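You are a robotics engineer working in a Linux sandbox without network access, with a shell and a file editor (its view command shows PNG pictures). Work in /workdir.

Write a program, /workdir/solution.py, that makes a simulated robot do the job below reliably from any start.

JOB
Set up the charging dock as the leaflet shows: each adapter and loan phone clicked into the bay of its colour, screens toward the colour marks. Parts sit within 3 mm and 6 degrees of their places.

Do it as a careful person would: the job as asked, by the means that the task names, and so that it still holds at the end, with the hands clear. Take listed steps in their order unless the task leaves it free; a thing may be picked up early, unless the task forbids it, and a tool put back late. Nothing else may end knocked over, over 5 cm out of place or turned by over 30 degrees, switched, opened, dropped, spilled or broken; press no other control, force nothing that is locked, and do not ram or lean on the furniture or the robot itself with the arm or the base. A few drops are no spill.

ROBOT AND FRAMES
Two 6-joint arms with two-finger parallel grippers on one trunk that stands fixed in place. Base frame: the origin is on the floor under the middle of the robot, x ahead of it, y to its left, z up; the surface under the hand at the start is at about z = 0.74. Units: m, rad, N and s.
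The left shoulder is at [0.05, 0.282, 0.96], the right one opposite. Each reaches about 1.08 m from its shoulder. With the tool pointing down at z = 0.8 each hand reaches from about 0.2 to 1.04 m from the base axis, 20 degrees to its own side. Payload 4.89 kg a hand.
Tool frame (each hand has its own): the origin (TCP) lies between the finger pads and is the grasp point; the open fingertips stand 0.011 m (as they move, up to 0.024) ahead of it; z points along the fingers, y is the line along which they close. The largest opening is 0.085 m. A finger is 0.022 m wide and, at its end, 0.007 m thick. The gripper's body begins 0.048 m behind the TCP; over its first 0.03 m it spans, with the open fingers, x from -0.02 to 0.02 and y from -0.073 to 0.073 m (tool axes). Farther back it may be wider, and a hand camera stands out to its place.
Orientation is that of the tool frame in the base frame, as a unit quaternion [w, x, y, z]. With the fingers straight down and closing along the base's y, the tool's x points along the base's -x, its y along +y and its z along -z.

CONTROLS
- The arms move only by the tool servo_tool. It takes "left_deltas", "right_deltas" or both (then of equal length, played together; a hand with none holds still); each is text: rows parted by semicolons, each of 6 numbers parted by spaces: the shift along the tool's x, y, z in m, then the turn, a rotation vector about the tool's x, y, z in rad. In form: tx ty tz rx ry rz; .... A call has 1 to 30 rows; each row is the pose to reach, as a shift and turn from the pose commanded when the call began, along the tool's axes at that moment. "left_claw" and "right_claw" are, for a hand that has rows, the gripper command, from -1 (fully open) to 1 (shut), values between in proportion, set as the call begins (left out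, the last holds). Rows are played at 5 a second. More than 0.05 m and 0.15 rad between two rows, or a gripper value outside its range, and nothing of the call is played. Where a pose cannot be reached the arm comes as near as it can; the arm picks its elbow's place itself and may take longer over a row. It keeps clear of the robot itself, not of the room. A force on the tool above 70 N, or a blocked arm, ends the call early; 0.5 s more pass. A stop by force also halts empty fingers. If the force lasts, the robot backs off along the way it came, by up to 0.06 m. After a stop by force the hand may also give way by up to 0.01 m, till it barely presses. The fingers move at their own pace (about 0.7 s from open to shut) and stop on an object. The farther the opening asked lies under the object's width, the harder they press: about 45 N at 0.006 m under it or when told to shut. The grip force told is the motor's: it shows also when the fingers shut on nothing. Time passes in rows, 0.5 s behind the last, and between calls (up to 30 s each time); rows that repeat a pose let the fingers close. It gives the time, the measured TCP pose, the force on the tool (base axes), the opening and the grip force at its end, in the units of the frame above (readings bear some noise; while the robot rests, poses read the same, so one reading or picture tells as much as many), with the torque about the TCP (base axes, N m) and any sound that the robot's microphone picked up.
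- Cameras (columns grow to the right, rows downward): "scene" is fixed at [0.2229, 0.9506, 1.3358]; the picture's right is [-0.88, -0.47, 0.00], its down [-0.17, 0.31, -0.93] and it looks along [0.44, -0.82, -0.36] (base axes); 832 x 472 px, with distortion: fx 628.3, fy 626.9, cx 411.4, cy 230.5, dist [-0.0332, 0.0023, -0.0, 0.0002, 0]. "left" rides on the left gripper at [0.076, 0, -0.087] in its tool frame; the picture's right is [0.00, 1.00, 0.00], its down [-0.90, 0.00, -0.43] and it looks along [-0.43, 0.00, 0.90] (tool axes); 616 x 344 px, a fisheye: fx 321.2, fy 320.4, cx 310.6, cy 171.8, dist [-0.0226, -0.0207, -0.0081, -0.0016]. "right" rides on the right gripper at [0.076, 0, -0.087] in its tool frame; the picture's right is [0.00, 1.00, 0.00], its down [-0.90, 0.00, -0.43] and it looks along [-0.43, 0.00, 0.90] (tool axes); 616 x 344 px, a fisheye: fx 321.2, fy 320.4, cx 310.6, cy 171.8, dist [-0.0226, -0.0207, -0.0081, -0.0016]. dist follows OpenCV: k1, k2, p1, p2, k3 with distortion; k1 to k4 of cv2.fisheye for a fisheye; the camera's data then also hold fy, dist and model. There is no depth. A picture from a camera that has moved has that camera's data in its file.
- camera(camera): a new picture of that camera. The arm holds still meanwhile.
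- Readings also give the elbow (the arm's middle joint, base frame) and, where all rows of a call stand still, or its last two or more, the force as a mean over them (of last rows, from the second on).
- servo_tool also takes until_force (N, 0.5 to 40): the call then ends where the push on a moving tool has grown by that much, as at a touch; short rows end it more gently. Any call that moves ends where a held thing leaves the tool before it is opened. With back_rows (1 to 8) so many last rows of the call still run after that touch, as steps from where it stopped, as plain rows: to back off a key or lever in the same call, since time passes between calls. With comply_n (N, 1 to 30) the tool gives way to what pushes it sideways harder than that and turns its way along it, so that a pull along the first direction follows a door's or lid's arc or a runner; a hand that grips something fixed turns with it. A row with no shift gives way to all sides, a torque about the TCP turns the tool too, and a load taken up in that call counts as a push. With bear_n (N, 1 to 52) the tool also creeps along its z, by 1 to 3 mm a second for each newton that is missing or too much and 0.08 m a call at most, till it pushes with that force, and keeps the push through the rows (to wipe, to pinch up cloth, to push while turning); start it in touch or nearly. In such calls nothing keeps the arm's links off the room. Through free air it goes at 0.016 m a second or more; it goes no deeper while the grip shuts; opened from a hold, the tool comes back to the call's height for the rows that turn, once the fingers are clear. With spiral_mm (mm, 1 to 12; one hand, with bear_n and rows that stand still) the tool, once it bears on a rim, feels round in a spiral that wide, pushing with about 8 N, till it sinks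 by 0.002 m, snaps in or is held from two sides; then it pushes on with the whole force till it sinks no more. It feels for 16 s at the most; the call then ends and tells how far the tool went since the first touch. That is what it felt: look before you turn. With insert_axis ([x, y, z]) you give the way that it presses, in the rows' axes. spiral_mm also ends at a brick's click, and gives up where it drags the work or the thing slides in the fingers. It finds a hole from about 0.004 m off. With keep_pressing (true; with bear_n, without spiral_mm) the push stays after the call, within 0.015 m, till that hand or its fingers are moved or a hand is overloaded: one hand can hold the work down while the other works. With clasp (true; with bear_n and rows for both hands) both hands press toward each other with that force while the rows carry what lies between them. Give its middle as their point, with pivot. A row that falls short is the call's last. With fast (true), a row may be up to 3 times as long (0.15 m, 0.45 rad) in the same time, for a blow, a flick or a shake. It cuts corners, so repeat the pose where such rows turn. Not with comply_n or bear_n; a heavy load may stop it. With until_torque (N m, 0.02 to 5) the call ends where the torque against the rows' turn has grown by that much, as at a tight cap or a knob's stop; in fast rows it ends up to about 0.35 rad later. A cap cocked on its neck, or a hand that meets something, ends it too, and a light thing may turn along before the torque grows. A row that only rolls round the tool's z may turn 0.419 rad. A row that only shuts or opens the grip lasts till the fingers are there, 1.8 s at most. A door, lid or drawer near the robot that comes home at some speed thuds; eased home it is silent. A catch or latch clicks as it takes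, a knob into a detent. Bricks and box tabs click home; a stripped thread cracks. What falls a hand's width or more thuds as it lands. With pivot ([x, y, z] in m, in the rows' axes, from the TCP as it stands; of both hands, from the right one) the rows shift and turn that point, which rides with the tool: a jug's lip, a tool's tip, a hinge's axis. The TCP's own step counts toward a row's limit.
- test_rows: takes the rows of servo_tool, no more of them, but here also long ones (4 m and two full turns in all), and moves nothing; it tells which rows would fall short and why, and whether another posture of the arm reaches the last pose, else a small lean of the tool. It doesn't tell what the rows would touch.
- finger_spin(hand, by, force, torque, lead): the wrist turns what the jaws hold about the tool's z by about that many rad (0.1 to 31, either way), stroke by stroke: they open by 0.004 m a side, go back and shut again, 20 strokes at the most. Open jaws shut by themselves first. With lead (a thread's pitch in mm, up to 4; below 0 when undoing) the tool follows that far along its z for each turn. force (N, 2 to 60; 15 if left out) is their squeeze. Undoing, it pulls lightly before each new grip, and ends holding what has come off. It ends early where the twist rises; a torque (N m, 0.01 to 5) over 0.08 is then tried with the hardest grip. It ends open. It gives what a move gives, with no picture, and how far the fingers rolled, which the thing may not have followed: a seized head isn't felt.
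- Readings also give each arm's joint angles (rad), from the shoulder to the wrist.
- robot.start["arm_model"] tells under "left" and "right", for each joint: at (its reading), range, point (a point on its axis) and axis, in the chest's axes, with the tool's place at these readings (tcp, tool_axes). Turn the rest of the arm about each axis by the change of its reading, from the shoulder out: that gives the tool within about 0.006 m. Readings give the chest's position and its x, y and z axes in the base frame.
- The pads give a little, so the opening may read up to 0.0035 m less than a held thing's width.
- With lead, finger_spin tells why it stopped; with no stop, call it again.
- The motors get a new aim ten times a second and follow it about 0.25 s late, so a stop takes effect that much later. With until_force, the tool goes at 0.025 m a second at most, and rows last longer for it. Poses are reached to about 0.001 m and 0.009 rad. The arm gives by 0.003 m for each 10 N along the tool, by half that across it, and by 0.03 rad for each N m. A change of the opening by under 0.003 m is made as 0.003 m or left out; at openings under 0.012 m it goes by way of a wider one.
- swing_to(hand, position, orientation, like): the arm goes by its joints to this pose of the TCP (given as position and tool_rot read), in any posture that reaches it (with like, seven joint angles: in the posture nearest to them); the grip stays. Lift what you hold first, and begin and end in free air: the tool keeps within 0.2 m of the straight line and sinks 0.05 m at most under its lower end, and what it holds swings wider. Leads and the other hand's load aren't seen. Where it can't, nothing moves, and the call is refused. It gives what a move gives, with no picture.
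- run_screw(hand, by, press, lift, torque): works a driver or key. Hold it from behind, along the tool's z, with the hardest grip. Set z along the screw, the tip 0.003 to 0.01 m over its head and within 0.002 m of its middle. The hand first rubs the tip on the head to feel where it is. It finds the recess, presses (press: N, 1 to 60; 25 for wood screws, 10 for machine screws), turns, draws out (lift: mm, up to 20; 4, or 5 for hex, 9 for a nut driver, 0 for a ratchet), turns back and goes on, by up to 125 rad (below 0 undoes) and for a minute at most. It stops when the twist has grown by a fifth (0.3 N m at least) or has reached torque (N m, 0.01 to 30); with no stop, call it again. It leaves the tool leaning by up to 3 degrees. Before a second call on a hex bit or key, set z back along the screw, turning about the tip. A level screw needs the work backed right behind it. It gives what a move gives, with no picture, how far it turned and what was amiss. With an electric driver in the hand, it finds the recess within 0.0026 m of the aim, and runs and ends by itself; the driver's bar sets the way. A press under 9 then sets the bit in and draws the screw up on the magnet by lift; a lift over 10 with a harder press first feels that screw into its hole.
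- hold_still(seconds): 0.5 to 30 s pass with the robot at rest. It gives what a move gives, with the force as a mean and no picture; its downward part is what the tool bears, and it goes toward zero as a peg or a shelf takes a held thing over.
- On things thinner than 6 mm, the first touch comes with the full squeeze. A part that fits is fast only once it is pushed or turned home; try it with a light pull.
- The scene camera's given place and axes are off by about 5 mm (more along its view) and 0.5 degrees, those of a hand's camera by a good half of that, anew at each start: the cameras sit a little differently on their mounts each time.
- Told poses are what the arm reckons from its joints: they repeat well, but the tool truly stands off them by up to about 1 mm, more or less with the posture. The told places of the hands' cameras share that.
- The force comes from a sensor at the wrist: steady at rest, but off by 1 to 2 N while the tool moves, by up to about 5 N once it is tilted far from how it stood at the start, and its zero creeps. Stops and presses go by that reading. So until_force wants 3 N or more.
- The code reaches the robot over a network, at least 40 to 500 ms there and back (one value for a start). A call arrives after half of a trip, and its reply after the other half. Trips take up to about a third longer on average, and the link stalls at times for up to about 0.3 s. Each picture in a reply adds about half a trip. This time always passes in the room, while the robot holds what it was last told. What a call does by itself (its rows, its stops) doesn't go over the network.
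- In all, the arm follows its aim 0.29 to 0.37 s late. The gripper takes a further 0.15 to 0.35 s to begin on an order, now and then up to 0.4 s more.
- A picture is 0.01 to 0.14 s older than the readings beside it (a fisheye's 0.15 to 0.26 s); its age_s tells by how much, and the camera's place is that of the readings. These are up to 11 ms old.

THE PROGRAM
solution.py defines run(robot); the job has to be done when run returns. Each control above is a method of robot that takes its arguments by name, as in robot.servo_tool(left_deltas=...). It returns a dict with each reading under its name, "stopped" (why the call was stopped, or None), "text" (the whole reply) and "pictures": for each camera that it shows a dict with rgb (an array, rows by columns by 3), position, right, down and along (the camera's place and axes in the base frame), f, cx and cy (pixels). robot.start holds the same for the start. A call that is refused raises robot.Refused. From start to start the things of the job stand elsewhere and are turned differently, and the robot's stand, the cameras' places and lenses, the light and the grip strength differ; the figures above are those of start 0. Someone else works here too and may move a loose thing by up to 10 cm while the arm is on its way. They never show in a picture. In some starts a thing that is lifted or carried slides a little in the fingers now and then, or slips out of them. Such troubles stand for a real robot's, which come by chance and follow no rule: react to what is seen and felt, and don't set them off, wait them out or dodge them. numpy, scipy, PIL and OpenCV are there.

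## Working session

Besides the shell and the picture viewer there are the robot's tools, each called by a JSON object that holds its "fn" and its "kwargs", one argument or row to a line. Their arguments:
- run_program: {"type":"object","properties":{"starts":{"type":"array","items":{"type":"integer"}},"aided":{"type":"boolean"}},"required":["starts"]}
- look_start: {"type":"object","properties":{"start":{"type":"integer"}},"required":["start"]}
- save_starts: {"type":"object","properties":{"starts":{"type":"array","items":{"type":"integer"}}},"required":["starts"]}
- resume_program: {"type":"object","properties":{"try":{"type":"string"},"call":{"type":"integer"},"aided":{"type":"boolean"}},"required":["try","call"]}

Start 0 reads:
clock: 0.0
left_position: [0.6527, 0.2417, 1.0504]
left_tool_rot: [0.0, 0.0, 1.0, 0.0]
left_force: [0.0, 0.0, 0.0]
left_wrist_torque: [0.0, 0.0, 0.0]
left_finger_gap: 0.0853
left_grasp_force: 0.1
left_joint angles: [0.073, 0.284, 0.0, 1.48, 1.765, 1.571, 0.073]
left_elbow: [0.179, 0.4038, 1.3679]
right_position: [0.601, -0.2884, 1.0266]
right_tool_rot: [0.0, 0.0, 1.0, 0.0]
right_force: [0.0, 0.0, 0.0]
right_wrist_torque: [0.0, 0.0, 0.0]
right_finger_gap: 0.0853
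right_grasp_force: 0.0
right_joint angles: [-0.003, 0.152, 0.0, 1.707, 1.859, 1.571, -0.003]
right_elbow: [0.1249, -0.4131, 1.38]
chest position: [-0.0, -0.0, 0.9601]
chest axes: [[1.0, -0.0002, 0.0], [0.0002, 1.0, 0.0], [0.0, 0.0, 1.0]]
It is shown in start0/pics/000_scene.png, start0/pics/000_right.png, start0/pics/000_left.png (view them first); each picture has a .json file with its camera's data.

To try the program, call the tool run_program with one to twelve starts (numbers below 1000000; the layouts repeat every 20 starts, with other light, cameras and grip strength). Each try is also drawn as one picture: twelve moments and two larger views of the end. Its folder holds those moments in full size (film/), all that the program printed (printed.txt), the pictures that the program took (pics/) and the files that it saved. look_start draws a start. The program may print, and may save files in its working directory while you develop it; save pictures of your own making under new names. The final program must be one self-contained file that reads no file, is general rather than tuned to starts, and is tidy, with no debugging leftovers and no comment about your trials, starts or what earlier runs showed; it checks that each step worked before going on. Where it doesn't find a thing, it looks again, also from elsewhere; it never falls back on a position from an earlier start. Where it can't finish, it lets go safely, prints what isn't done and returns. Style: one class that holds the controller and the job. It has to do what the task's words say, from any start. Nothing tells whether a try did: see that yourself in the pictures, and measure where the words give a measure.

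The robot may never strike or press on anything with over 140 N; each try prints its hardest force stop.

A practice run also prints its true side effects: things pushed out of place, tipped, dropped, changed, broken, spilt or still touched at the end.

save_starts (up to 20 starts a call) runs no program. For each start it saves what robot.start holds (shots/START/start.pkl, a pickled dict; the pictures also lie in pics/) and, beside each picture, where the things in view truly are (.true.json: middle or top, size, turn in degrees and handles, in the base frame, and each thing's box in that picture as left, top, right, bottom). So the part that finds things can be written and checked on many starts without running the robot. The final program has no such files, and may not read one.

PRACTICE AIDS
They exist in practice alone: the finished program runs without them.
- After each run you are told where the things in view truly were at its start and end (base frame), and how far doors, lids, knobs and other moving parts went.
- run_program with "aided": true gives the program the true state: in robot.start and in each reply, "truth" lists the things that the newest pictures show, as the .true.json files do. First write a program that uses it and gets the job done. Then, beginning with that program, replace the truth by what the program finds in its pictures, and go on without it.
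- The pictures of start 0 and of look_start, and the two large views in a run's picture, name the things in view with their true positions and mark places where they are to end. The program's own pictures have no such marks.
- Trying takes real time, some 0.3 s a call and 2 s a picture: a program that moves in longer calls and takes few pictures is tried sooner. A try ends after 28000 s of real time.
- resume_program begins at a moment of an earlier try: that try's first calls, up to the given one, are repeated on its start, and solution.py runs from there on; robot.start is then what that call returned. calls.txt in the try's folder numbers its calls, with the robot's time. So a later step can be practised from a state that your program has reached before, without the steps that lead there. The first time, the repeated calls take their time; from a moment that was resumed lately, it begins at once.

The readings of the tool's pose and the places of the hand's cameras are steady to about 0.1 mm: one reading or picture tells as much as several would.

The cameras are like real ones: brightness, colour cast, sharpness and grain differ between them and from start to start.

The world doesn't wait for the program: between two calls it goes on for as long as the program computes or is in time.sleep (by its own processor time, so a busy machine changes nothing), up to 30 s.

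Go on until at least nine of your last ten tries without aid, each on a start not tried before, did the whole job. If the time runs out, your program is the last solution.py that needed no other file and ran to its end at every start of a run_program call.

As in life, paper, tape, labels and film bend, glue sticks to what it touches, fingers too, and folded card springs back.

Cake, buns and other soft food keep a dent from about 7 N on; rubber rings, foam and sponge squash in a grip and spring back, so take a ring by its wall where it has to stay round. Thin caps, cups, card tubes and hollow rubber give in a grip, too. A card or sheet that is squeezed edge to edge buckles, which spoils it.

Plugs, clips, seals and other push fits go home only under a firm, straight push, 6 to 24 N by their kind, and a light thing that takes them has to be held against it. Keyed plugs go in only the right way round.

```bash
cd /workdir; ls -laR . | head -50; for f in start0/pics/*.json; do echo $f; cat $f; echo; done; nproc; python3 -c "import cv2, scipy, numpy; print(cv2.__version__, scipy.__version__, numpy.__version__)"
```

```text
.:
total 16
drwxr-xr-x  4 agent agent 4096 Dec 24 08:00 .
drwxr-xr-x 22 root  root  4096 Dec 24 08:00 ..
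drwxr-xr-x  2 agent agent 4096 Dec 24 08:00 pics
drwxr-xr-x  3 agent agent 4096 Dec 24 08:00 start0

./pics:
total 8
drwxr-xr-x 2 agent agent 4096 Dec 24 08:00 .
drwxr-xr-x 4 agent agent 4096 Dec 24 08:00 ..

./start0:
total 12
drwxr-xr-x 3 agent agent 4096 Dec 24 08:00 .
drwxr-xr-x 4 agent agent 4096 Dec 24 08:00 ..
drwxr-xr-x 2 agent agent 4096 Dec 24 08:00 pics

./start0/pics:
total 1172
drwxr-xr-x 2 agent agent   4096 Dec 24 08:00 .
drwxr-xr-x 3 agent agent   4096 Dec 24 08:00 ..
-rw-r--r-- 1 agent agent    270 Jan  1  1970 000_left.json
-rw-r--r-- 1 agent agent 301434 Jan  1  1970 000_left.png
-rw-r--r-- 1 agent agent    274 Jan  1  1970 000_right.json
-rw-r--r-- 1 agent agent 310473 Jan  1  1970 000_right.png
-rw-r--r-- 1 agent agent    275 Jan  1  1970 000_scene.json
-rw-r--r-- 1 agent agent 564191 Jan  1  1970 000_scene.png
start0/pics/000_left.json
{"position": [0.577, 0.2419, 1.1363], "right": [-0.0024, 1.0, 0.0], "down": [0.9031, 0.0022, 0.4295], "along": [0.4295, 0.0011, -0.9031], "f": 321.2, "cx": 310.6, "cy": 171.8, "fy": 320.4, "dist": [-0.0226, -0.0207, -0.0081, -0.0016], "model": "fisheye", "age_s": 0.196}
start0/pics/000_right.json
{"position": [0.525, -0.2887, 1.1129], "right": [-0.0022, 1.0, -0.0003], "down": [0.9028, 0.0022, 0.4301], "along": [0.4301, 0.0007, -0.9028], "f": 321.2, "cx": 310.6, "cy": 171.8, "fy": 320.4, "dist": [-0.0226, -0.0207, -0.0081, -0.0016], "model": "fisheye", "age_s": 0.18}
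start0/pics/000_scene.json
{"position": [0.2229, 0.9506, 1.3358], "right": [-0.8823, -0.4706, 0.0], "down": [-0.1675, 0.3139, -0.9346], "along": [0.4398, -0.8246, -0.3558], "f": 628.3, "cx": 411.4, "cy": 230.5, "fy": 626.9, "dist": [-0.0332, 0.0023, -0.0, 0.0002, 0], "model": "radial", "age_s": 0.078}
2
4.12.0 1.16.1 2.3.5
```

View /workdir/start0/pics/000_scene.png

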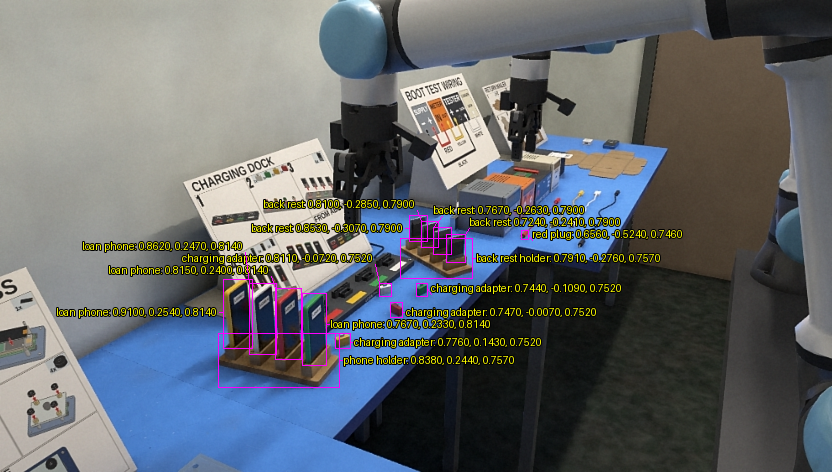

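View /workdir/start0/pics/000_right.png

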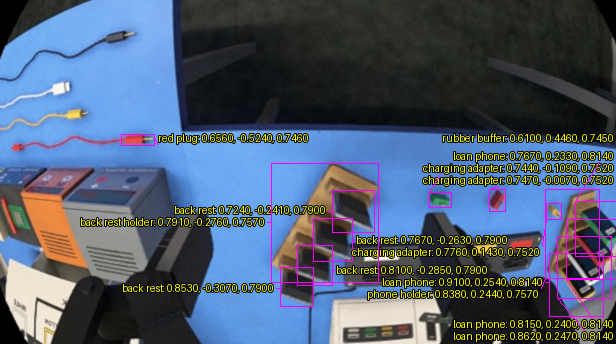

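View /workdir/start0/pics/000_left.png

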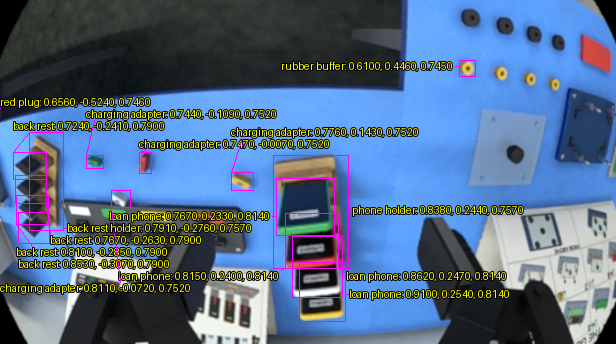

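{"fn": "save_starts", "kwargs": {
  "starts": [0,1,2,3,4,5,6,7,8,9,10,11,12,13,14,15,16,17,18,19]
}}

```text
shots/0: start.pkl, pics/000_scene.true.json, pics/000_right.true.json, pics/000_left.true.json
shots/1: start.pkl, pics/000_scene.true.json, pics/000_right.true.json, pics/000_left.true.json
shots/2: start.pkl, pics/000_scene.true.json, pics/000_right.true.json, pics/000_left.true.json
shots/3: start.pkl, pics/000_scene.true.json, pics/000_right.true.json, pics/000_left.true.json
shots/4: start.pkl, pics/000_scene.true.json, pics/000_right.true.json, pics/000_left.true.json
shots/5: start.pkl, pics/000_scene.true.json, pics/000_right.true.json, pics/000_left.true.json
shots/6: start.pkl, pics/000_scene.true.json, pics/000_right.true.json, pics/000_left.true.json
shots/7: start.pkl, pics/000_scene.true.json, pics/000_right.true.json, pics/000_left.true.json
shots/8: start.pkl, pics/000_scene.true.json, pics/000_right.true.json, pics/000_left.true.json
shots/9: start.pkl, pics/000_scene.true.json, pics/000_right.true.json, pics/000_left.true.json
shots/10: start.pkl, pics/000_scene.true.json, pics/000_right.true.json, pics/000_left.true.json
shots/11: start.pkl, pics/000_scene.true.json, pics/000_right.true.json, pics/000_left.true.json
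shots/12: start.pkl, pics/000_scene.true.json, pics/000_right.true.json, pics/000_left.true.json
shots/13: start.pkl, pics/000_scene.true.json, pics/000_right.true.json, pics/000_left.true.json
shots/14: start.pkl, pics/000_scene.true.json, pics/000_right.true.json, pics/000_left.true.json
shots/15: start.pkl, pics/000_scene.true.json, pics/000_right.true.json, pics/000_left.true.json
shots/16: start.pkl, pics/000_scene.true.json, pics/000_right.true.json, pics/000_left.true.json
shots/17: start.pkl, pics/000_scene.true.json, pics/000_right.true.json, pics/000_left.true.json
shots/18: start.pkl, pics/000_scene.true.json, pics/000_right.true.json, pics/000_left.true.json
shots/19: start.pkl, pics/000_scene.true.json, pics/000_right.true.json, pics/000_left.true.json
```

{"fn": "look_start", "kwargs": {
  "start": 1
}}

```text
clock: 0.0
left_position: [0.5594, 0.2271, 1.0913]
left_tool_rot: [0.0, 0.0, 1.0, -0.001]
left_force: [0.0, 0.0, 0.0]
left_wrist_torque: [0.0, 0.0, 0.0]
left_finger_gap: 0.0852
left_grasp_force: 0.0
left_joint angles: [0.115, 0.068, 0.0, 1.632, 1.7, 1.569, 0.115]
left_elbow: [0.0879, 0.41, 1.3841]
right_position: [0.5097, -0.2329, 1.0523]
right_tool_rot: [0.0, 0.0, 1.0, 0.0]
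right_force: [0.0, 0.0, 0.0]
right_wrist_torque: [0.0, 0.0, 0.0]
right_finger_gap: 0.0852
right_grasp_force: 0.0
right_joint angles: [0.115, -0.031, 0.0, 1.834, 1.805, 1.571, 0.115]
right_elbow: [0.0461, -0.415, 1.385]
chest position: [-0.0, -0.0002, 0.9599]
chest axes: [[1.0, -0.0002, 0.0], [0.0002, 1.0, 0.0], [0.0, 0.0, 1.0]]
pictures: runs/002_start1/pics/000_scene.png, runs/002_start1/pics/000_right.png, runs/002_start1/pics/000_left.png
```

```bash
cd /workdir; ls -R shots/0; for f in shots/0/pics/*.true.json; do echo $f; cat $f; echo; done; python3 -c "
import pickle
d=pickle.load(open('shots/0/start.pkl','rb'))
for k,v in d.items():
    if k!='pictures': print(k,repr(v))
for k,v in d['pictures'].items(): print(k,{a:(b if a!='rgb' else b.shape) for a,b in v.items()})
"
```

```text
shots/0:
pics
start.pkl

shots/0/pics:
000_left.json
000_left.png
000_left.true.json
000_right.json
000_right.png
000_right.true.json
000_scene.json
000_scene.png
000_scene.true.json
shots/0/pics/000_left.true.json
{"time_s": 0.0, "things": [{"name": "back rest", "centre": [0.724, -0.241, 0.79], "size": [0.048, 0.009, 0.076], "yaw": -117.0, "tilt": 1, "foot_top_z": [0.752, 0.828], "box": [13, 152, 46, 179]}, {"name": "back rest", "centre": [0.767, -0.263, 0.79], "size": [0.048, 0.009, 0.076], "yaw": -117.0, "tilt": 1, "foot_top_z": [0.752, 0.828], "box": [15, 175, 46, 203]}, {"name": "back rest", "centre": [0.81, -0.285, 0.79], "size": [0.048, 0.009, 0.076], "yaw": -117.0, "tilt": 1, "foot_top_z": [0.752, 0.828], "box": [16, 195, 48, 224]}, {"name": "back rest", "centre": [0.853, -0.307, 0.79], "size": [0.048, 0.009, 0.076], "yaw": -117.0, "tilt": 1, "foot_top_z": [0.752, 0.828], "box": [18, 212, 49, 243]}, {"name": "charging adapter", "centre": [0.747, -0.007, 0.752], "size": [0.026, 0.01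, 0.024], "yaw": 159.0, "tilt": 0, "foot_top_z": [0.74, 0.764], "box": [139, 152, 151, 173]}, {"name": "loan phone", "centre": [0.815, 0.24, 0.814], "size": [0.058, 0.009, 0.124], "yaw": -82.0, "tilt": 0, "foot_top_z": [0.752, 0.876], "box": [285, 213, 338, 268]}, {"name": "charging adapter", "centre": [0.776, 0.143, 0.752], "size": [0.026, 0.01, 0.024], "yaw": -119.0, "tilt": 0, "foot_top_z": [0.74, 0.764], "box": [231, 172, 253, 190]}, {"name": "loan phone", "centre": [0.91, 0.254, 0.814], "size": [0.058, 0.009, 0.124], "yaw": -82.0, "tilt": 0, "foot_top_z": [0.752, 0.876], "box": [299, 262, 345, 321]}, {"name": "charging adapter", "centre": [0.744, -0.109, 0.752], "size": [0.026, 0.01, 0.024], "yaw": -102.0, "tilt": 0, "foot_top_z": [0.74, 0.764], "box": [86, 155, 103, 168]}, {"name": "loan phone", "centre": [0.767, 0.233, 0.814], "size": [0.058, 0.009, 0.124], "yaw": -82.0, "tilt": 0, "foot_top_z": [0.752, 0.876], "box": [276, 178, 334, 235]}, {"name": "charging adapter", "centre": [0.811, -0.072, 0.752], "size": [0.026, 0.01, 0.024], "yaw": 57.0, "tilt": 0, "foot_top_z": [0.74, 0.764], "box": [111, 190, 130, 207]}, {"name": "loan phone", "centre": [0.862, 0.247, 0.814], "size": [0.058, 0.009, 0.124], "yaw": -82.0, "tilt": 0, "foot_top_z": [0.752, 0.876], "box": [292, 236, 342, 297]}, {"name": "back rest holder", "centre": [0.791, -0.276, 0.757], "size": [0.072, 0.19, 0.034], "yaw": -117.0, "tilt": 0, "foot_top_z": [0.74, 0.774], "box": [29, 132, 63, 230]}, {"name": "phone holder", "centre": [0.838, 0.244, 0.757], "size": [0.082, 0.19, 0.034], "yaw": -82.0, "tilt": 0, "foot_top_z": [0.74, 0.774], "box": [273, 155, 348, 268]}, {"name": "rubber buffer", "centre": [0.61, 0.446, 0.745], "size": [0.018, 0.018, 0.01], "yaw": -90.0, "tilt": 0, "foot_top_z": [0.74, 0.75], "box":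 [459, 60, 475, 76]}, {"name": "red plug", "centre": [0.656, -0.524, 0.746], "size": [0.014, 0.012, 0.046], "yaw": 0.0, "tilt": 90, "foot_top_z": [0.74, 0.752], "box": [-18, 126, -10, 135]}]}
shots/0/pics/000_right.true.json
{"time_s": 0.0, "things": [{"name": "back rest", "centre": [0.724, -0.241, 0.79], "size": [0.048, 0.009, 0.076], "yaw": -117.0, "tilt": 1, "foot_top_z": [0.752, 0.828], "box": [332, 190, 374, 232]}, {"name": "back rest", "centre": [0.767, -0.263, 0.79], "size": [0.048, 0.009, 0.076], "yaw": -117.0, "tilt": 1, "foot_top_z": [0.752, 0.828], "box": [313, 218, 352, 261]}, {"name": "back rest", "centre": [0.81, -0.285, 0.79], "size": [0.048, 0.009, 0.076], "yaw": -117.0, "tilt": 1, "foot_top_z": [0.752, 0.828], "box": [297, 245, 332, 285]}, {"name": "back rest", "centre": [0.853, -0.307, 0.79], "size": [0.048, 0.009, 0.076], "yaw": -117.0, "tilt": 1, "foot_top_z": [0.752, 0.828], "box": [280, 267, 313, 306]}, {"name": "charging adapter", "centre": [0.747, -0.007, 0.752], "size": [0.026, 0.01, 0.024], "yaw": 159.0, "tilt": 0, "foot_top_z": [0.74, 0.764], "box": [489, 189, 505, 211]}, {"name": "loan phone", "centre": [0.815, 0.24, 0.814], "size": [0.058, 0.009, 0.124], "yaw": -82.0, "tilt": 0, "foot_top_z": [0.752, 0.876], "box": [566, 219, 618, 279]}, {"name": "charging adapter", "centre": [0.776, 0.143, 0.752], "size": [0.026, 0.01, 0.024], "yaw": -119.0, "tilt": 0, "foot_top_z": [0.74, 0.764], "box": [546, 203, 561, 219]}, {"name": "loan phone", "centre": [0.91, 0.254, 0.814], "size": [0.058, 0.009, 0.124], "yaw": -82.0, "tilt": 0, "foot_top_z": [0.752, 0.876], "box": [549, 253, 603, 316]}, {"name": "charging adapter", "centre": [0.744, -0.109, 0.752], "size": [0.026, 0.01, 0.024], "yaw": -102.0, "tilt": 0, "foot_top_z": [0.74, 0.764], "box": [429, 192,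 451, 207]}, {"name": "loan phone", "centre": [0.767, 0.233, 0.814], "size": [0.058, 0.009, 0.124], "yaw": -82.0, "tilt": 0, "foot_top_z": [0.752, 0.876], "box": [575, 201, 624, 256]}, {"name": "charging adapter", "centre": [0.811, -0.072, 0.752], "size": [0.026, 0.01, 0.024], "yaw": 57.0, "tilt": 0, "foot_top_z": [0.74, 0.764]}, {"name": "loan phone", "centre": [0.862, 0.247, 0.814], "size": [0.058, 0.009, 0.124], "yaw": -82.0, "tilt": 0, "foot_top_z": [0.752, 0.876], "box": [557, 236, 611, 298]}, {"name": "back rest holder", "centre": [0.791, -0.276, 0.757], "size": [0.072, 0.19, 0.034], "yaw": -117.0, "tilt": 0, "foot_top_z": [0.74, 0.774], "box": [271, 163, 378, 282]}, {"name": "phone holder", "centre": [0.838, 0.244, 0.757], "size": [0.082, 0.19, 0.034], "yaw": -82.0, "tilt": 0, "foot_top_z": [0.74, 0.774], "box": [545, 189, 599, 278]}, {"name": "rubber buffer", "centre": [0.61, 0.446, 0.745], "size": [0.018, 0.018, 0.01], "yaw": -90.0, "tilt": 0, "foot_top_z": [0.74, 0.75], "box": [634, 131, 639, 142]}, {"name": "red plug", "centre": [0.656, -0.524, 0.746], "size": [0.014, 0.012, 0.046], "yaw": 0.0, "tilt": 90, "foot_top_z": [0.74, 0.752], "box": [121, 134, 154, 145]}]}
shots/0/pics/000_scene.true.json
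{"time_s": 0.0, "things": [{"name": "back rest", "centre": [0.724, -0.241, 0.79], "size": [0.048, 0.009, 0.076], "yaw": -117.0, "tilt": 1, "foot_top_z": [0.752, 0.828], "box": [446, 234, 465, 262]}, {"name": "back rest", "centre": [0.767, -0.263, 0.79], "size": [0.048, 0.009, 0.076], "yaw": -117.0, "tilt": 1, "foot_top_z": [0.752, 0.828], "box": [433, 227, 451, 254]}, {"name": "back rest", "centre": [0.81, -0.285, 0.79], "size": [0.048, 0.009, 0.076], "yaw": -117.0, "tilt": 1, "foot_top_z": [0.752, 0.828], "box": [421, 221, 438, 247]}, {"name": "back rest", "centre": [0.853, -0.307, 0.79], "size": [0.048, 0.009, 0.076], "yaw": -117.0, "tilt": 1, "foot_top_z": [0.752, 0.828], "box": [409, 215, 427, 241]}, {"name": "charging adapter", "centre": [0.747, -0.007, 0.752], "size": [0.026, 0.01, 0.024], "yaw": 159.0, "tilt": 0, "foot_top_z": [0.74, 0.764], "box": [390, 302, 402, 317]}, {"name": "loan phone", "centre": [0.815, 0.24, 0.814], "size": [0.058, 0.009, 0.124], "yaw": -82.0, "tilt": 0, "foot_top_z": [0.752, 0.876], "box": [275, 288, 301, 359]}, {"name": "charging adapter", "centre": [0.776, 0.143, 0.752], "size": [0.026, 0.01, 0.024], "yaw": -119.0, "tilt": 0, "foot_top_z": [0.74, 0.764], "box": [335, 333, 350, 348]}, {"name": "loan phone", "centre": [0.91, 0.254, 0.814], "size": [0.058, 0.009, 0.124], "yaw": -82.0, "tilt": 0, "foot_top_z": [0.752, 0.876], "box": [223, 279, 252, 348]}, {"name": "charging adapter", "centre": [0.744, -0.109, 0.752], "size": [0.026, 0.01, 0.024], "yaw": -102.0, "tilt": 0, "foot_top_z": [0.74, 0.764], "box": [416, 283, 427, 296]}, {"name": "loan phone", "centre": [0.767, 0.233, 0.814], "size": [0.058, 0.009, 0.124], "yaw": -82.0, "tilt": 0, "foot_top_z": [0.752, 0.876], "box": [302, 293, 326, 365]}, {"name": "charging adapter", "centre": [0.811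, -0.072, 0.752], "size": [0.026, 0.01, 0.024], "yaw": 57.0, "tilt": 0, "foot_top_z": [0.74, 0.764], "box": [379, 283, 391, 296]}, {"name": "loan phone", "centre": [0.862, 0.247, 0.814], "size": [0.058, 0.009, 0.124], "yaw": -82.0, "tilt": 0, "foot_top_z": [0.752, 0.876], "box": [249, 283, 276, 354]}, {"name": "back rest holder", "centre": [0.791, -0.276, 0.757], "size": [0.072, 0.19, 0.034], "yaw": -117.0, "tilt": 0, "foot_top_z": [0.74, 0.774], "box": [400, 238, 472, 278]}, {"name": "phone holder", "centre": [0.838, 0.244, 0.757], "size": [0.082, 0.19, 0.034], "yaw": -82.0, "tilt": 0, "foot_top_z": [0.74, 0.774], "box": [218, 333, 339, 387]}, {"name": "rubber buffer", "centre": [0.61, 0.446, 0.745], "size": [0.018, 0.018, 0.01], "yaw": -90.0, "tilt": 0, "foot_top_z": [0.74, 0.75]}, {"name": "red plug", "centre": [0.656, -0.524, 0.746], "size": [0.014, 0.012, 0.046], "yaw": 0.0, "tilt": 90, "foot_top_z": [0.74, 0.752], "box": [521, 230, 528, 239]}]}
stopped None
text 'clock: 0.0\nleft_position: [0.6527, 0.2417, 1.0504]\nleft_tool_rot: [0.0, 0.0, 1.0, 0.0]\nleft_force: [0.0, 0.0, 0.0]\nleft_wrist_torque: [0.0, 0.0, 0.0]\nleft_finger_gap: 0.0853\nleft_grasp_force: 0.1\nleft_joint angles: [0.073, 0.284, 0.0, 1.48, 1.765, 1.571, 0.073]\nleft_elbow: [0.179, 0.4038, 1.3679]\nright_position: [0.601, -0.2884, 1.0266]\nright_tool_rot: [0.0, 0.0, 1.0, 0.0]\nright_force: [0.0, 0.0, 0.0]\nright_wrist_torque: [0.0, 0.0, 0.0]\nright_finger_gap: 0.0853\nright_grasp_force: 0.0\nright_joint angles: [-0.003, 0.152, 0.0, 1.707, 1.859, 1.571, -0.003]\nright_elbow: [0.1249, -0.4131, 1.38]\nchest position: [-0.0, -0.0, 0.9601]\nchest axes: [[1.0, -0.0002, 0.0], [0.0002, 1.0, 0.0], [0.0, 0.0, 1.0]]'
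clock 0.0
left_position [0.6527, 0.2417, 1.0504]
left_tool_rot [0.0, 0.0, 1.0, 0.0]
left_force [0.0, 0.0, 0.0]
left_wrist_torque [0.0, 0.0, 0.0]
left_finger_gap 0.0853
left_grasp_force 0.1
left_joint angles [0.073, 0.284, 0.0, 1.48, 1.765, 1.571, 0.073]
left_elbow [0.179, 0.4038, 1.3679]
right_position [0.601, -0.2884, 1.0266]
right_tool_rot [0.0, 0.0, 1.0, 0.0]
right_force [0.0, 0.0, 0.0]
right_wrist_torque [0.0, 0.0, 0.0]
right_finger_gap 0.0853
right_grasp_force 0.0
right_joint angles [-0.003, 0.152, 0.0, 1.707, 1.859, 1.571, -0.003]
right_elbow [0.1249, -0.4131, 1.38]
chest position [-0.0, -0.0, 0.9601]
chest axes [[1.0, -0.0002, 0.0], [0.0002, 1.0, 0.0], [0.0, 0.0, 1.0]]
arm_model {'left': {'at': [0.0733, 0.28484, 0.0, 1.47934, 1.76383, 1.57062, 0.07348], 'range': [[-2.96706, 2.96706], [-1.65806, 1.95477], [0.0, 0.0], [0.03491, 2.86234], [-1.15192, 4.76475], [-2.96706, 2.96706], [-3.05433, 3.05433]], 'point': [[0.06, 0.42, 0.0], [0.0499, 0.2824, 0.0], [0.0499, 0.2824, 0.0], [0.1786, 0.4043, 0.4079], [0.5622, 0.3761, 0.3326], [0.5529, 0.2494, 0.3326], [0.6526, 0.2421, 0.2325]], 'axis': [[0.0, 0.0, -1.0], [0.0733, 0.9973, 0.0], [0.0, 0.0, 0.0], [0.0733, 0.9973, 0.0], [-0.0733, -0.9973, 0.0], [0.9973, -0.0733, -0.0002], [0.0003, 0.0001, 1.0]], 'slides': [False, False, False, False, False, False, False], 'tcp': [0.6526, 0.2421, 0.0905], 'tool_axes': [[-1.0, -0.0001, 0.0003], [-0.0001, 1.0, -0.0001], [-0.0003, -0.0001, -1.0]]}, 'right': {'at': [-0.00419, 0.15272, 0.0, 1.70623, 1.85912, 1.57097, -0.00419], 'range': [[-2.96706, 2.96706], [-1.65806, 1.95477], [0.0, 0.0], [0.03491, 2.86234], [-1.15192, 4.76475], [-2.96706, 2.96706], [-3.05433, 3.05433]], 'point': [[0.06, -0.42, 0.0], [0.0606, -0.282, 0.0], [0.0606, -0.282, 0.0], [0.1247, -0.4133, 0.4201], [0.5005, -0.4148, 0.3087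], [0.501, -0.2878, 0.3087], [0.601, -0.2883, 0.2087]], 'axis': [[0.0, 0.0, 1.0], [0.0041, 1.0, 0.0], [0.0, 0.0, 0.0], [0.0041, 1.0, 0.0], [-0.0041, -1.0, 0.0], [-1.0, 0.0041, -0.0003], [0.0003, -0.0002, -1.0]], 'slides': [False, False, False, False, False, False, False], 'tcp': [0.6011, -0.2883, 0.0667], 'tool_axes': [[-1.0, 0.0, -0.0003], [0.0, 1.0, -0.0002], [0.0003, -0.0002, -1.0]]}}
scene {'position': array([0.2229, 0.9506, 1.3358]), 'right': array([-0.8823, -0.4706,  0.    ]), 'down': array([-0.1675,  0.3139, -0.9346]), 'along': array([ 0.4398, -0.8246, -0.3558]), 'f': 628.3, 'cx': 411.4, 'cy': 230.5, 'fy': 626.9, 'dist': array([-0.0332,  0.0023, -0.    ,  0.0002,  0.    ]), 'model': 'radial', 'age_s': 0.078, 'rgb': (472, 832, 3)}
right {'position': array([ 0.525 , -0.2887,  1.1129]), 'right': array([-2.2e-03,  1.0e+00, -3.0e-04]), 'down': array([0.9028, 0.0022, 0.4301]), 'along': array([ 4.301e-01,  7.000e-04, -9.028e-01]), 'f': 321.2, 'cx': 310.6, 'cy': 171.8, 'fy': 320.4, 'dist': array([-0.0226, -0.0207, -0.0081, -0.0016]), 'model': 'fisheye', 'age_s': 0.18, 'rgb': (344, 616, 3)}
left {'position': array([0.577 , 0.2419, 1.1363]), 'right': array([-0.0024,  1.    ,  0.    ]), 'down': array([0.9031, 0.0022, 0.4295]), 'along': array([ 0.4295,  0.0011, -0.9031]), 'f': 321.2, 'cx': 310.6, 'cy': 171.8, 'fy': 320.4, 'dist': array([-0.0226, -0.0207, -0.0081, -0.0016]), 'model': 'fisheye', 'age_s': 0.196, 'rgb': (344, 616, 3)}
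```

View /workdir/runs/002_start1/pics/000_scene.png

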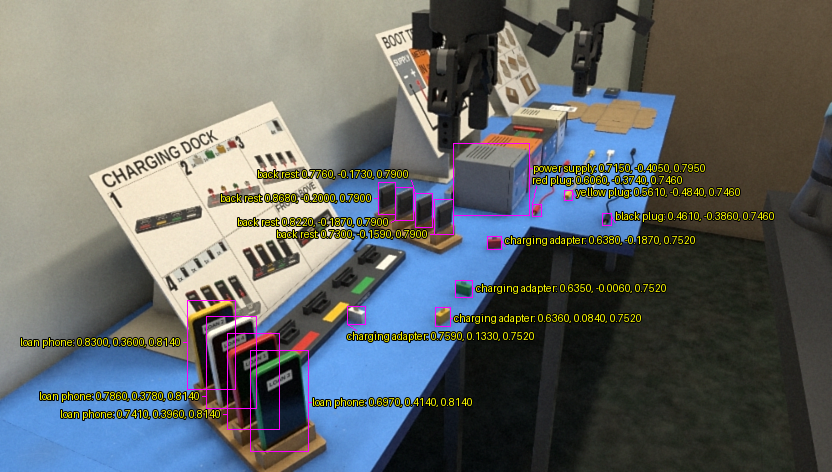

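```bash
cd /workdir; mkdir -p dev; cat > dev/mont.py <<'E'
import pickle, numpy as np, cv2
for g in range(2):
  ims=[]
  for s in range(g*10,g*10+10):
    d=pickle.load(open(f'shots/{s}/start.pkl','rb'))
    im=d['pictures']['scene']['rgb'][:, :,::-1].copy()
    im=cv2.resize(im,(624,354),interpolation=cv2.INTER_AREA)
    cv2.putText(im,str(s),(5,25),0,1,(0,255,255),2)
    ims.append(im)
  ims+= [ims[0]*0]*2
  cv2.imwrite(f'dev/scenes{g}.png',np.vstack([np.hstack(ims[i*3:i*3+3]) for i in range(4)]))
E
python3 dev/mont.py; python3 - <<'E'
import json,pickle
for s in range(20):
    seen={}
    for c in ('scene','left','right'):
        for t in json.load(open(f'/workdir/shots/{s}/pics/000_{c}.true.json'))['things']:
            seen[(t['name'],tuple(t.get('centre',t.get('top',[]))))]=t
    d=pickle.load(open(f'/workdir/shots/{s}/start.pkl','rb'))
    print(s,d['left_position'],d['right_position'],d['pictures']['scene']['position'],d['pictures']['left']['f'],d['pictures']['left']['rgb'].shape,d['pictures']['left']['model'])
    for (n,c),t in sorted(seen.items()):
        if n in('charging adapter','phone holder','back rest holder') or 'dock' in n: print('   ',n,c,t['size'],t['yaw'],t['tilt'])
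    print('   others',sorted(set(n for n,c in seen)), sum(n=='loan phone' for n,c in seen),sum(n=='back rest' for n,c in seen))
E
```

```text
0 [0.6527, 0.2417, 1.0504] [0.601, -0.2884, 1.0266] [0.2229 0.9506 1.3358] 321.2 (344, 616, 3) fisheye
    back rest holder (0.791, -0.276, 0.757) [0.072, 0.19, 0.034] -117.0 0
    charging adapter (0.744, -0.109, 0.752) [0.026, 0.01, 0.024] -102.0 0
    charging adapter (0.747, -0.007, 0.752) [0.026, 0.01, 0.024] 159.0 0
    charging adapter (0.776, 0.143, 0.752) [0.026, 0.01, 0.024] -119.0 0
    charging adapter (0.811, -0.072, 0.752) [0.026, 0.01, 0.024] 57.0 0
    phone holder (0.838, 0.244, 0.757) [0.082, 0.19, 0.034] -82.0 0
   others ['back rest', 'back rest holder', 'charging adapter', 'loan phone', 'phone holder', 'red plug', 'rubber buffer'] 4 4
1 [0.5594, 0.2271, 1.0913] [0.5097, -0.2329, 1.0523] [0.3393 0.8406 1.2756] 321.2 (344, 616, 3) fisheye
    charging adapter (0.635, -0.006, 0.752) [0.026, 0.01, 0.024] 173.0 0
    charging adapter (0.636, 0.084, 0.752) [0.026, 0.01, 0.024] -107.0 0
    charging adapter (0.638, -0.187, 0.752) [0.026, 0.01, 0.024] -149.0 0
    charging adapter (0.759, 0.133, 0.752) [0.026, 0.01, 0.024] -7.0 0
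   others ['back rest', 'black plug', 'charging adapter', 'loan phone', 'power supply', 'red plug', 'yellow plug'] 4 4
2 [0.5505, 0.26, 1.0472] [0.5339, -0.171, 1.0273] [0.2774 0.8383 1.0553] 321.2 (344, 616, 3) fisheye
    back rest holder (0.684, -0.254, 0.757) [0.072, 0.19, 0.034] -83.0 0
    charging adapter (0.597, -0.014, 0.752) [0.026, 0.01, 0.024] -152.0 0
    charging adapter (0.647, 0.068, 0.752) [0.026, 0.01, 0.024] 152.0 0
    charging adapter (0.672, 0.026, 0.752) [0.026, 0.01, 0.024] 132.0 0
    charging adapter (0.892, 0.337, 0.752) [0.026, 0.01, 0.024] 68.0 0
    phone holder (0.671, 0.317, 0.757) [0.082, 0.19, 0.034] -102.0 0
   others ['back rest', 'back rest holder', 'charging adapter', 'loan phone', 'phone holder', 'power supply', 'red plug'] 4 4
3 [0.6336, 0.231, 1.0462] [0.5305, -0.3264, 1.0027] [-0.0326 -0.6781  1.2365] 321.2 (344, 616, 3) fisheye
    back rest holder (0.742, -0.364, 0.757) [0.072, 0.19, 0.034] -109.0 0
    charging adapter (0.527, 0.105, 0.752) [0.026, 0.01, 0.024] -108.0 0
    charging adapter (0.586, -0.217, 0.752) [0.026, 0.01, 0.024] -72.0 0
    charging adapter (0.614, 0.318, 0.752) [0.026, 0.01, 0.024] -144.0 0
    charging adapter (0.647, 0.0, 0.752) [0.026, 0.01, 0.024] -112.0 0
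    phone holder (0.663, 0.209, 0.757) [0.082, 0.19, 0.034] -80.0 0
   others ['back rest', 'back rest holder', 'charging adapter', 'loan phone', 'phone holder', 'power supply', 'red plug'] 4 4
4 [0.5328, 0.1723, 0.987] [0.5799, -0.4541, 1.0029] [0.1353 0.9525 1.1108] 321.2 (344, 616, 3) fisheye
    back rest holder (0.689, -0.369, 0.757) [0.072, 0.19, 0.034] -90.0 0
    charging adapter (0.651, 0.029, 0.752) [0.026, 0.01, 0.024] 173.0 0
    charging adapter (0.666, -0.118, 0.752) [0.026, 0.01, 0.024] -74.0 0
    charging adapter (0.706, -0.009, 0.752) [0.026, 0.01, 0.024] -60.0 0
    charging adapter (0.764, -0.284, 0.752) [0.026, 0.01, 0.024] 127.0 0
    phone holder (0.692, 0.178, 0.757) [0.082, 0.19, 0.034] -53.0 0
   others ['back rest', 'back rest holder', 'charging adapter', 'loan phone', 'phone holder', 'power supply', 'red plug'] 4 4
5 [0.5784, 0.3082, 1.0437] [0.549, -0.1135, 1.0474] [-0.193  -0.7227  1.3732] 321.2 (344, 616, 3) fisheye
    back rest holder (0.72, -0.18, 0.757) [0.072, 0.19, 0.034] -103.0 0
    charging adapter (0.556, -0.16, 0.752) [0.026, 0.01, 0.024] 15.0 0
    charging adapter (0.636, 0.065, 0.752) [0.026, 0.01, 0.024] -21.0 0
    charging adapter (0.643, 0.176, 0.752) [0.026, 0.01, 0.024] 87.0 0
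    charging adapter (0.708, 0.321, 0.752) [0.026, 0.01, 0.024] -172.0 0
    phone holder (0.657, 0.404, 0.757) [0.082, 0.19, 0.034] -81.0 0
   others ['back rest', 'back rest holder', 'charging adapter', 'loan phone', 'phone holder', 'power supply', 'red plug'] 4 4
6 [0.5136, 0.224, 1.0944] [0.4041, -0.5942, 1.0651] [0.4977 0.8962 1.2522] 321.2 (344, 616, 3) fisheye
    charging adapter (0.793, 0.157, 0.752) [0.026, 0.01, 0.024] -167.0 0
    charging adapter (0.807, 0.099, 0.752) [0.026, 0.01, 0.024] -165.0 0
    charging adapter (0.815, -0.009, 0.752) [0.026, 0.01, 0.024] 102.0 0
    charging adapter (0.859, -0.123, 0.752) [0.026, 0.01, 0.024] -104.0 0
   others ['back rest', 'black plug', 'charging adapter', 'loan phone', 'white plug', 'yellow plug'] 4 4
7 [0.5362, 0.2631, 1.036] [0.6862, -0.2702, 1.0282] [ 0.2563 -0.7066  1.1542] 321.2 (344, 616, 3) fisheye
    back rest holder (0.642, -0.243, 0.757) [0.072, 0.19, 0.034] -83.0 0
    charging adapter (0.475, -0.116, 0.752) [0.026, 0.01, 0.024] -20.0 0
    charging adapter (0.52, 0.018, 0.752) [0.026, 0.01, 0.024] -52.0 0
    charging adapter (0.561, 0.009, 0.752) [0.026, 0.01, 0.024] -144.0 0
    charging adapter (0.719, 0.098, 0.752) [0.026, 0.01, 0.024] 88.0 0
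    phone holder (0.609, 0.359, 0.757) [0.082, 0.19, 0.034] -118.0 0
   others ['back rest', 'back rest holder', 'charging adapter', 'loan phone', 'phone holder', 'power supply', 'red plug'] 4 4
8 [0.5398, 0.1513, 1.0755] [0.6544, -0.4659, 1.0109] [0.195  0.5489 1.2775] 321.2 (344, 616, 3) fisheye
    charging adapter (0.685, -0.208, 0.752) [0.026, 0.01, 0.024] 45.0 0
    charging adapter (0.692, 0.045, 0.752) [0.026, 0.01, 0.024] 20.0 0
    charging adapter (0.721, -0.043, 0.752) [0.026, 0.01, 0.024] 60.0 0
    charging adapter (0.733, 0.013, 0.752) [0.026, 0.01, 0.024] 128.0 0
   others ['back rest', 'charging adapter', 'current meter', 'loan phone', 'power supply', 'red plug', 'yellow plug'] 4 4
9 [0.5398, 0.1526, 1.0355] [0.6605, -0.4159, 1.0281] [0.1102 0.6548 1.1995] 321.2 (344, 616, 3) fisheye
    back rest holder (0.734, -0.328, 0.757) [0.072, 0.19, 0.034] -87.0 0
    charging adapter (0.564, -0.202, 0.752) [0.026, 0.01, 0.024] -20.0 0
    charging adapter (0.586, -0.102, 0.752) [0.026, 0.01, 0.024] 12.0 0
    charging adapter (0.655, -0.219, 0.752) [0.026, 0.01, 0.024] 77.0 0
    charging adapter (0.663, 0.157, 0.752) [0.026, 0.01, 0.024] -103.0 0
   others ['back rest', 'back rest holder', 'charging adapter', 'current meter', 'loan phone', 'power supply', 'red plug'] 4 4
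10 [0.6194, 0.1528, 1.0363] [0.5492, -0.3918, 1.0644] [ 0.3445 -0.8514  1.0981] 321.2 (344, 616, 3) fisheye
    back rest holder (0.753, -0.38, 0.757) [0.072, 0.19, 0.034] -100.0 0
    charging adapter (0.642, -0.149, 0.752) [0.026, 0.01, 0.024] -12.0 0
    charging adapter (0.721, -0.215, 0.752) [0.026, 0.01, 0.024] 102.0 0
    charging adapter (0.754, -0.017, 0.752) [0.026, 0.01, 0.024] -147.0 0
    charging adapter (0.755, -0.072, 0.752) [0.026, 0.01, 0.024] -80.0 0
    phone holder (0.761, 0.218, 0.757) [0.082, 0.19, 0.034] -93.0 0
   others ['back rest', 'back rest holder', 'charging adapter', 'loan phone', 'phone holder', 'power supply', 'red plug'] 4 4
11 [0.5263, 0.1924, 1.0648] [0.6076, -0.3471, 1.0886] [0.4426 0.7562 1.1251] 321.2 (344, 616, 3) fisheye
    back rest holder (0.781, -0.389, 0.757) [0.072, 0.19, 0.034] -102.0 0
    charging adapter (0.695, -0.284, 0.752) [0.026, 0.01, 0.024] -123.0 0
    charging adapter (0.714, 0.278, 0.752) [0.026, 0.01, 0.024] 54.0 0
    charging adapter (0.783, -0.044, 0.752) [0.026, 0.01, 0.024] -14.0 0
    charging adapter (0.964, 0.258, 0.752) [0.026, 0.01, 0.024] -126.0 0
   others ['back rest', 'back rest holder', 'charging adapter', 'loan phone', 'rubber buffer', 'thumb nut'] 4 4
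12 [0.6381, 0.2349, 1.0147] [0.5112, -0.2293, 1.087] [ 0.3869 -0.7026  1.2498] 321.2 (344, 616, 3) fisheye
    charging adapter (0.648, -0.048, 0.752) [0.026, 0.01, 0.024] 159.0 0
    charging adapter (0.706, -0.048, 0.752) [0.026, 0.01, 0.024] -71.0 0
    charging adapter (0.721, 0.0, 0.752) [0.026, 0.01, 0.024] -11.0 0
    charging adapter (0.759, -0.11, 0.752) [0.026, 0.01, 0.024] -180.0 0
    phone holder (0.733, 0.276, 0.757) [0.082, 0.19, 0.034] -72.0 0
   others ['back rest', 'charging adapter', 'leaflet', 'loan phone', 'phone holder', 'rubber buffer', 'thumb nut'] 4 4
13 [0.6526, 0.4108, 1.0056] [0.6973, -0.2892, 1.0149] [ 0.0166 -0.9104  1.3236] 321.2 (344, 616, 3) fisheye
    back rest holder (0.712, -0.194, 0.757) [0.072, 0.19, 0.034] -116.0 0
    charging adapter (0.564, 0.269, 0.752) [0.026, 0.01, 0.024] 111.0 0
    charging adapter (0.594, 0.018, 0.752) [0.026, 0.01, 0.024] 77.0 0
    charging adapter (0.679, -0.049, 0.752) [0.026, 0.01, 0.024] -175.0 0
    charging adapter (0.756, 0.288, 0.752) [0.026, 0.01, 0.024] -170.0 0
    phone holder (0.713, 0.369, 0.757) [0.082, 0.19, 0.034] -91.0 0
   others ['back rest', 'back rest holder', 'charging adapter', 'loan phone', 'phone holder', 'power supply', 'rubber buffer'] 4 4
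14 [0.6399, 0.2046, 1.0684] [0.6943, -0.371, 1.063] [-0.0184  0.6113  1.0903] 321.2 (344, 616, 3) fisheye
    back rest holder (0.682, -0.327, 0.757) [0.072, 0.19, 0.034] -75.0 0
    charging adapter (0.541, 0.043, 0.752) [0.026, 0.01, 0.024] -96.0 0
    charging adapter (0.583, 0.047, 0.752) [0.026, 0.01, 0.024] -47.0 0
    charging adapter (0.621, -0.166, 0.752) [0.026, 0.01, 0.024] 67.0 0
    charging adapter (0.659, 0.117, 0.752) [0.026, 0.01, 0.024] 4.0 0
    phone holder (0.729, 0.328, 0.757) [0.082, 0.19, 0.034] -78.0 0
   others ['back rest', 'back rest holder', 'charging adapter', 'loan phone', 'phone holder', 'power supply', 'red plug'] 4 4
15 [0.685, 0.3002, 1.0657] [0.5363, -0.1621, 1.0143] [0.1894 0.7769 1.0501] 321.2 (344, 616, 3) fisheye
    back rest holder (0.798, -0.186, 0.757) [0.072, 0.19, 0.034] -99.0 0
    charging adapter (0.724, 0.015, 0.752) [0.026, 0.01, 0.024] 124.0 0
    charging adapter (0.756, 0.073, 0.752) [0.026, 0.01, 0.024] 75.0 0
    charging adapter (0.794, 0.139, 0.752) [0.026, 0.01, 0.024] -71.0 0
    charging adapter (0.968, 0.412, 0.752) [0.026, 0.01, 0.024] -18.0 0
    phone holder (0.821, 0.306, 0.757) [0.082, 0.19, 0.034] -86.0 0
   others ['back rest', 'back rest holder', 'black plug', 'charging adapter', 'loan phone', 'phone holder', 'red plug'] 4 4
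16 [0.6263, 0.2787, 1.04] [0.6534, -0.292, 1.0541] [0.0723 0.6239 1.1663] 321.2 (344, 616, 3) fisheye
    back rest holder (0.738, -0.261, 0.757) [0.072, 0.19, 0.034] -90.0 0
    charging adapter (0.631, 0.061, 0.752) [0.026, 0.01, 0.024] 130.0 0
    charging adapter (0.75, 0.176, 0.752) [0.026, 0.01, 0.024] 90.0 0
    charging adapter (0.759, 0.125, 0.752) [0.026, 0.01, 0.024] 129.0 0
    charging adapter (0.948, 0.335, 0.752) [0.026, 0.01, 0.024] 35.0 0
    phone holder (0.724, 0.275, 0.757) [0.082, 0.19, 0.034] -95.0 0
   others ['back rest', 'back rest holder', 'charging adapter', 'loan phone', 'phone holder', 'power supply', 'red plug'] 4 4
17 [0.6051, 0.0943, 0.9904] [0.5804, -0.3441, 1.0333] [0.4712 0.7831 1.1157] 321.2 (344, 616, 3) fisheye
    back rest holder (0.767, -0.319, 0.757) [0.072, 0.19, 0.034] -90.0 0
    charging adapter (0.725, -0.209, 0.752) [0.026, 0.01, 0.024] 18.0 0
    charging adapter (0.732, -0.426, 0.752) [0.026, 0.01, 0.024] -115.0 0
    charging adapter (0.822, -0.246, 0.752) [0.026, 0.01, 0.024] 20.0 0
    charging adapter (0.868, -0.088, 0.752) [0.026, 0.01, 0.024] 78.0 0
    phone holder (0.724, 0.259, 0.757) [0.082, 0.19, 0.034] -108.0 0
   others ['back rest', 'back rest holder', 'charging adapter', 'loan phone', 'phone holder', 'power supply', 'red plug'] 4 4
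18 [0.6886, 0.324, 1.0146] [0.5892, -0.2371, 1.0808] [ 0.4754 -0.7864  1.0523] 321.2 (344, 616, 3) fisheye
    back rest holder (0.746, -0.265, 0.757) [0.072, 0.19, 0.034] -84.0 0
    charging adapter (0.7, -0.176, 0.752) [0.026, 0.01, 0.024] 174.0 0
    charging adapter (0.725, 0.224, 0.752) [0.026, 0.01, 0.024] 36.0 0
    charging adapter (0.733, 0.071, 0.752) [0.026, 0.01, 0.024] 168.0 0
    charging adapter (0.746, -0.084, 0.752) [0.026, 0.01, 0.024] -27.0 0
    phone holder (0.779, 0.366, 0.757) [0.082, 0.19, 0.034] -97.0 0
   others ['back rest', 'back rest holder', 'charging adapter', 'loan phone', 'phone holder', 'power supply', 'rubber buffer'] 4 4
19 [0.5669, 0.2218, 1.0047] [0.6801, -0.3463, 1.0196] [ 0.204  -0.7379  1.2213] 321.2 (344, 616, 3) fisheye
    back rest holder (0.632, -0.329, 0.757) [0.072, 0.19, 0.034] -90.0 0
    charging adapter (0.554, -0.08, 0.752) [0.026, 0.01, 0.024] -110.0 0
    charging adapter (0.569, 0.169, 0.752) [0.026, 0.01, 0.024] -170.0 0
    charging adapter (0.594, 0.059, 0.752) [0.026, 0.01, 0.024] -143.0 0
    charging adapter (0.597, -0.179, 0.752) [0.026, 0.01, 0.024] 7.0 0
    phone holder (0.735, 0.317, 0.757) [0.082, 0.19, 0.034] -74.0 0
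   others ['back rest', 'back rest holder', 'charging adapter', 'loan phone', 'phone holder', 'power supply', 'red plug'] 4 4
```

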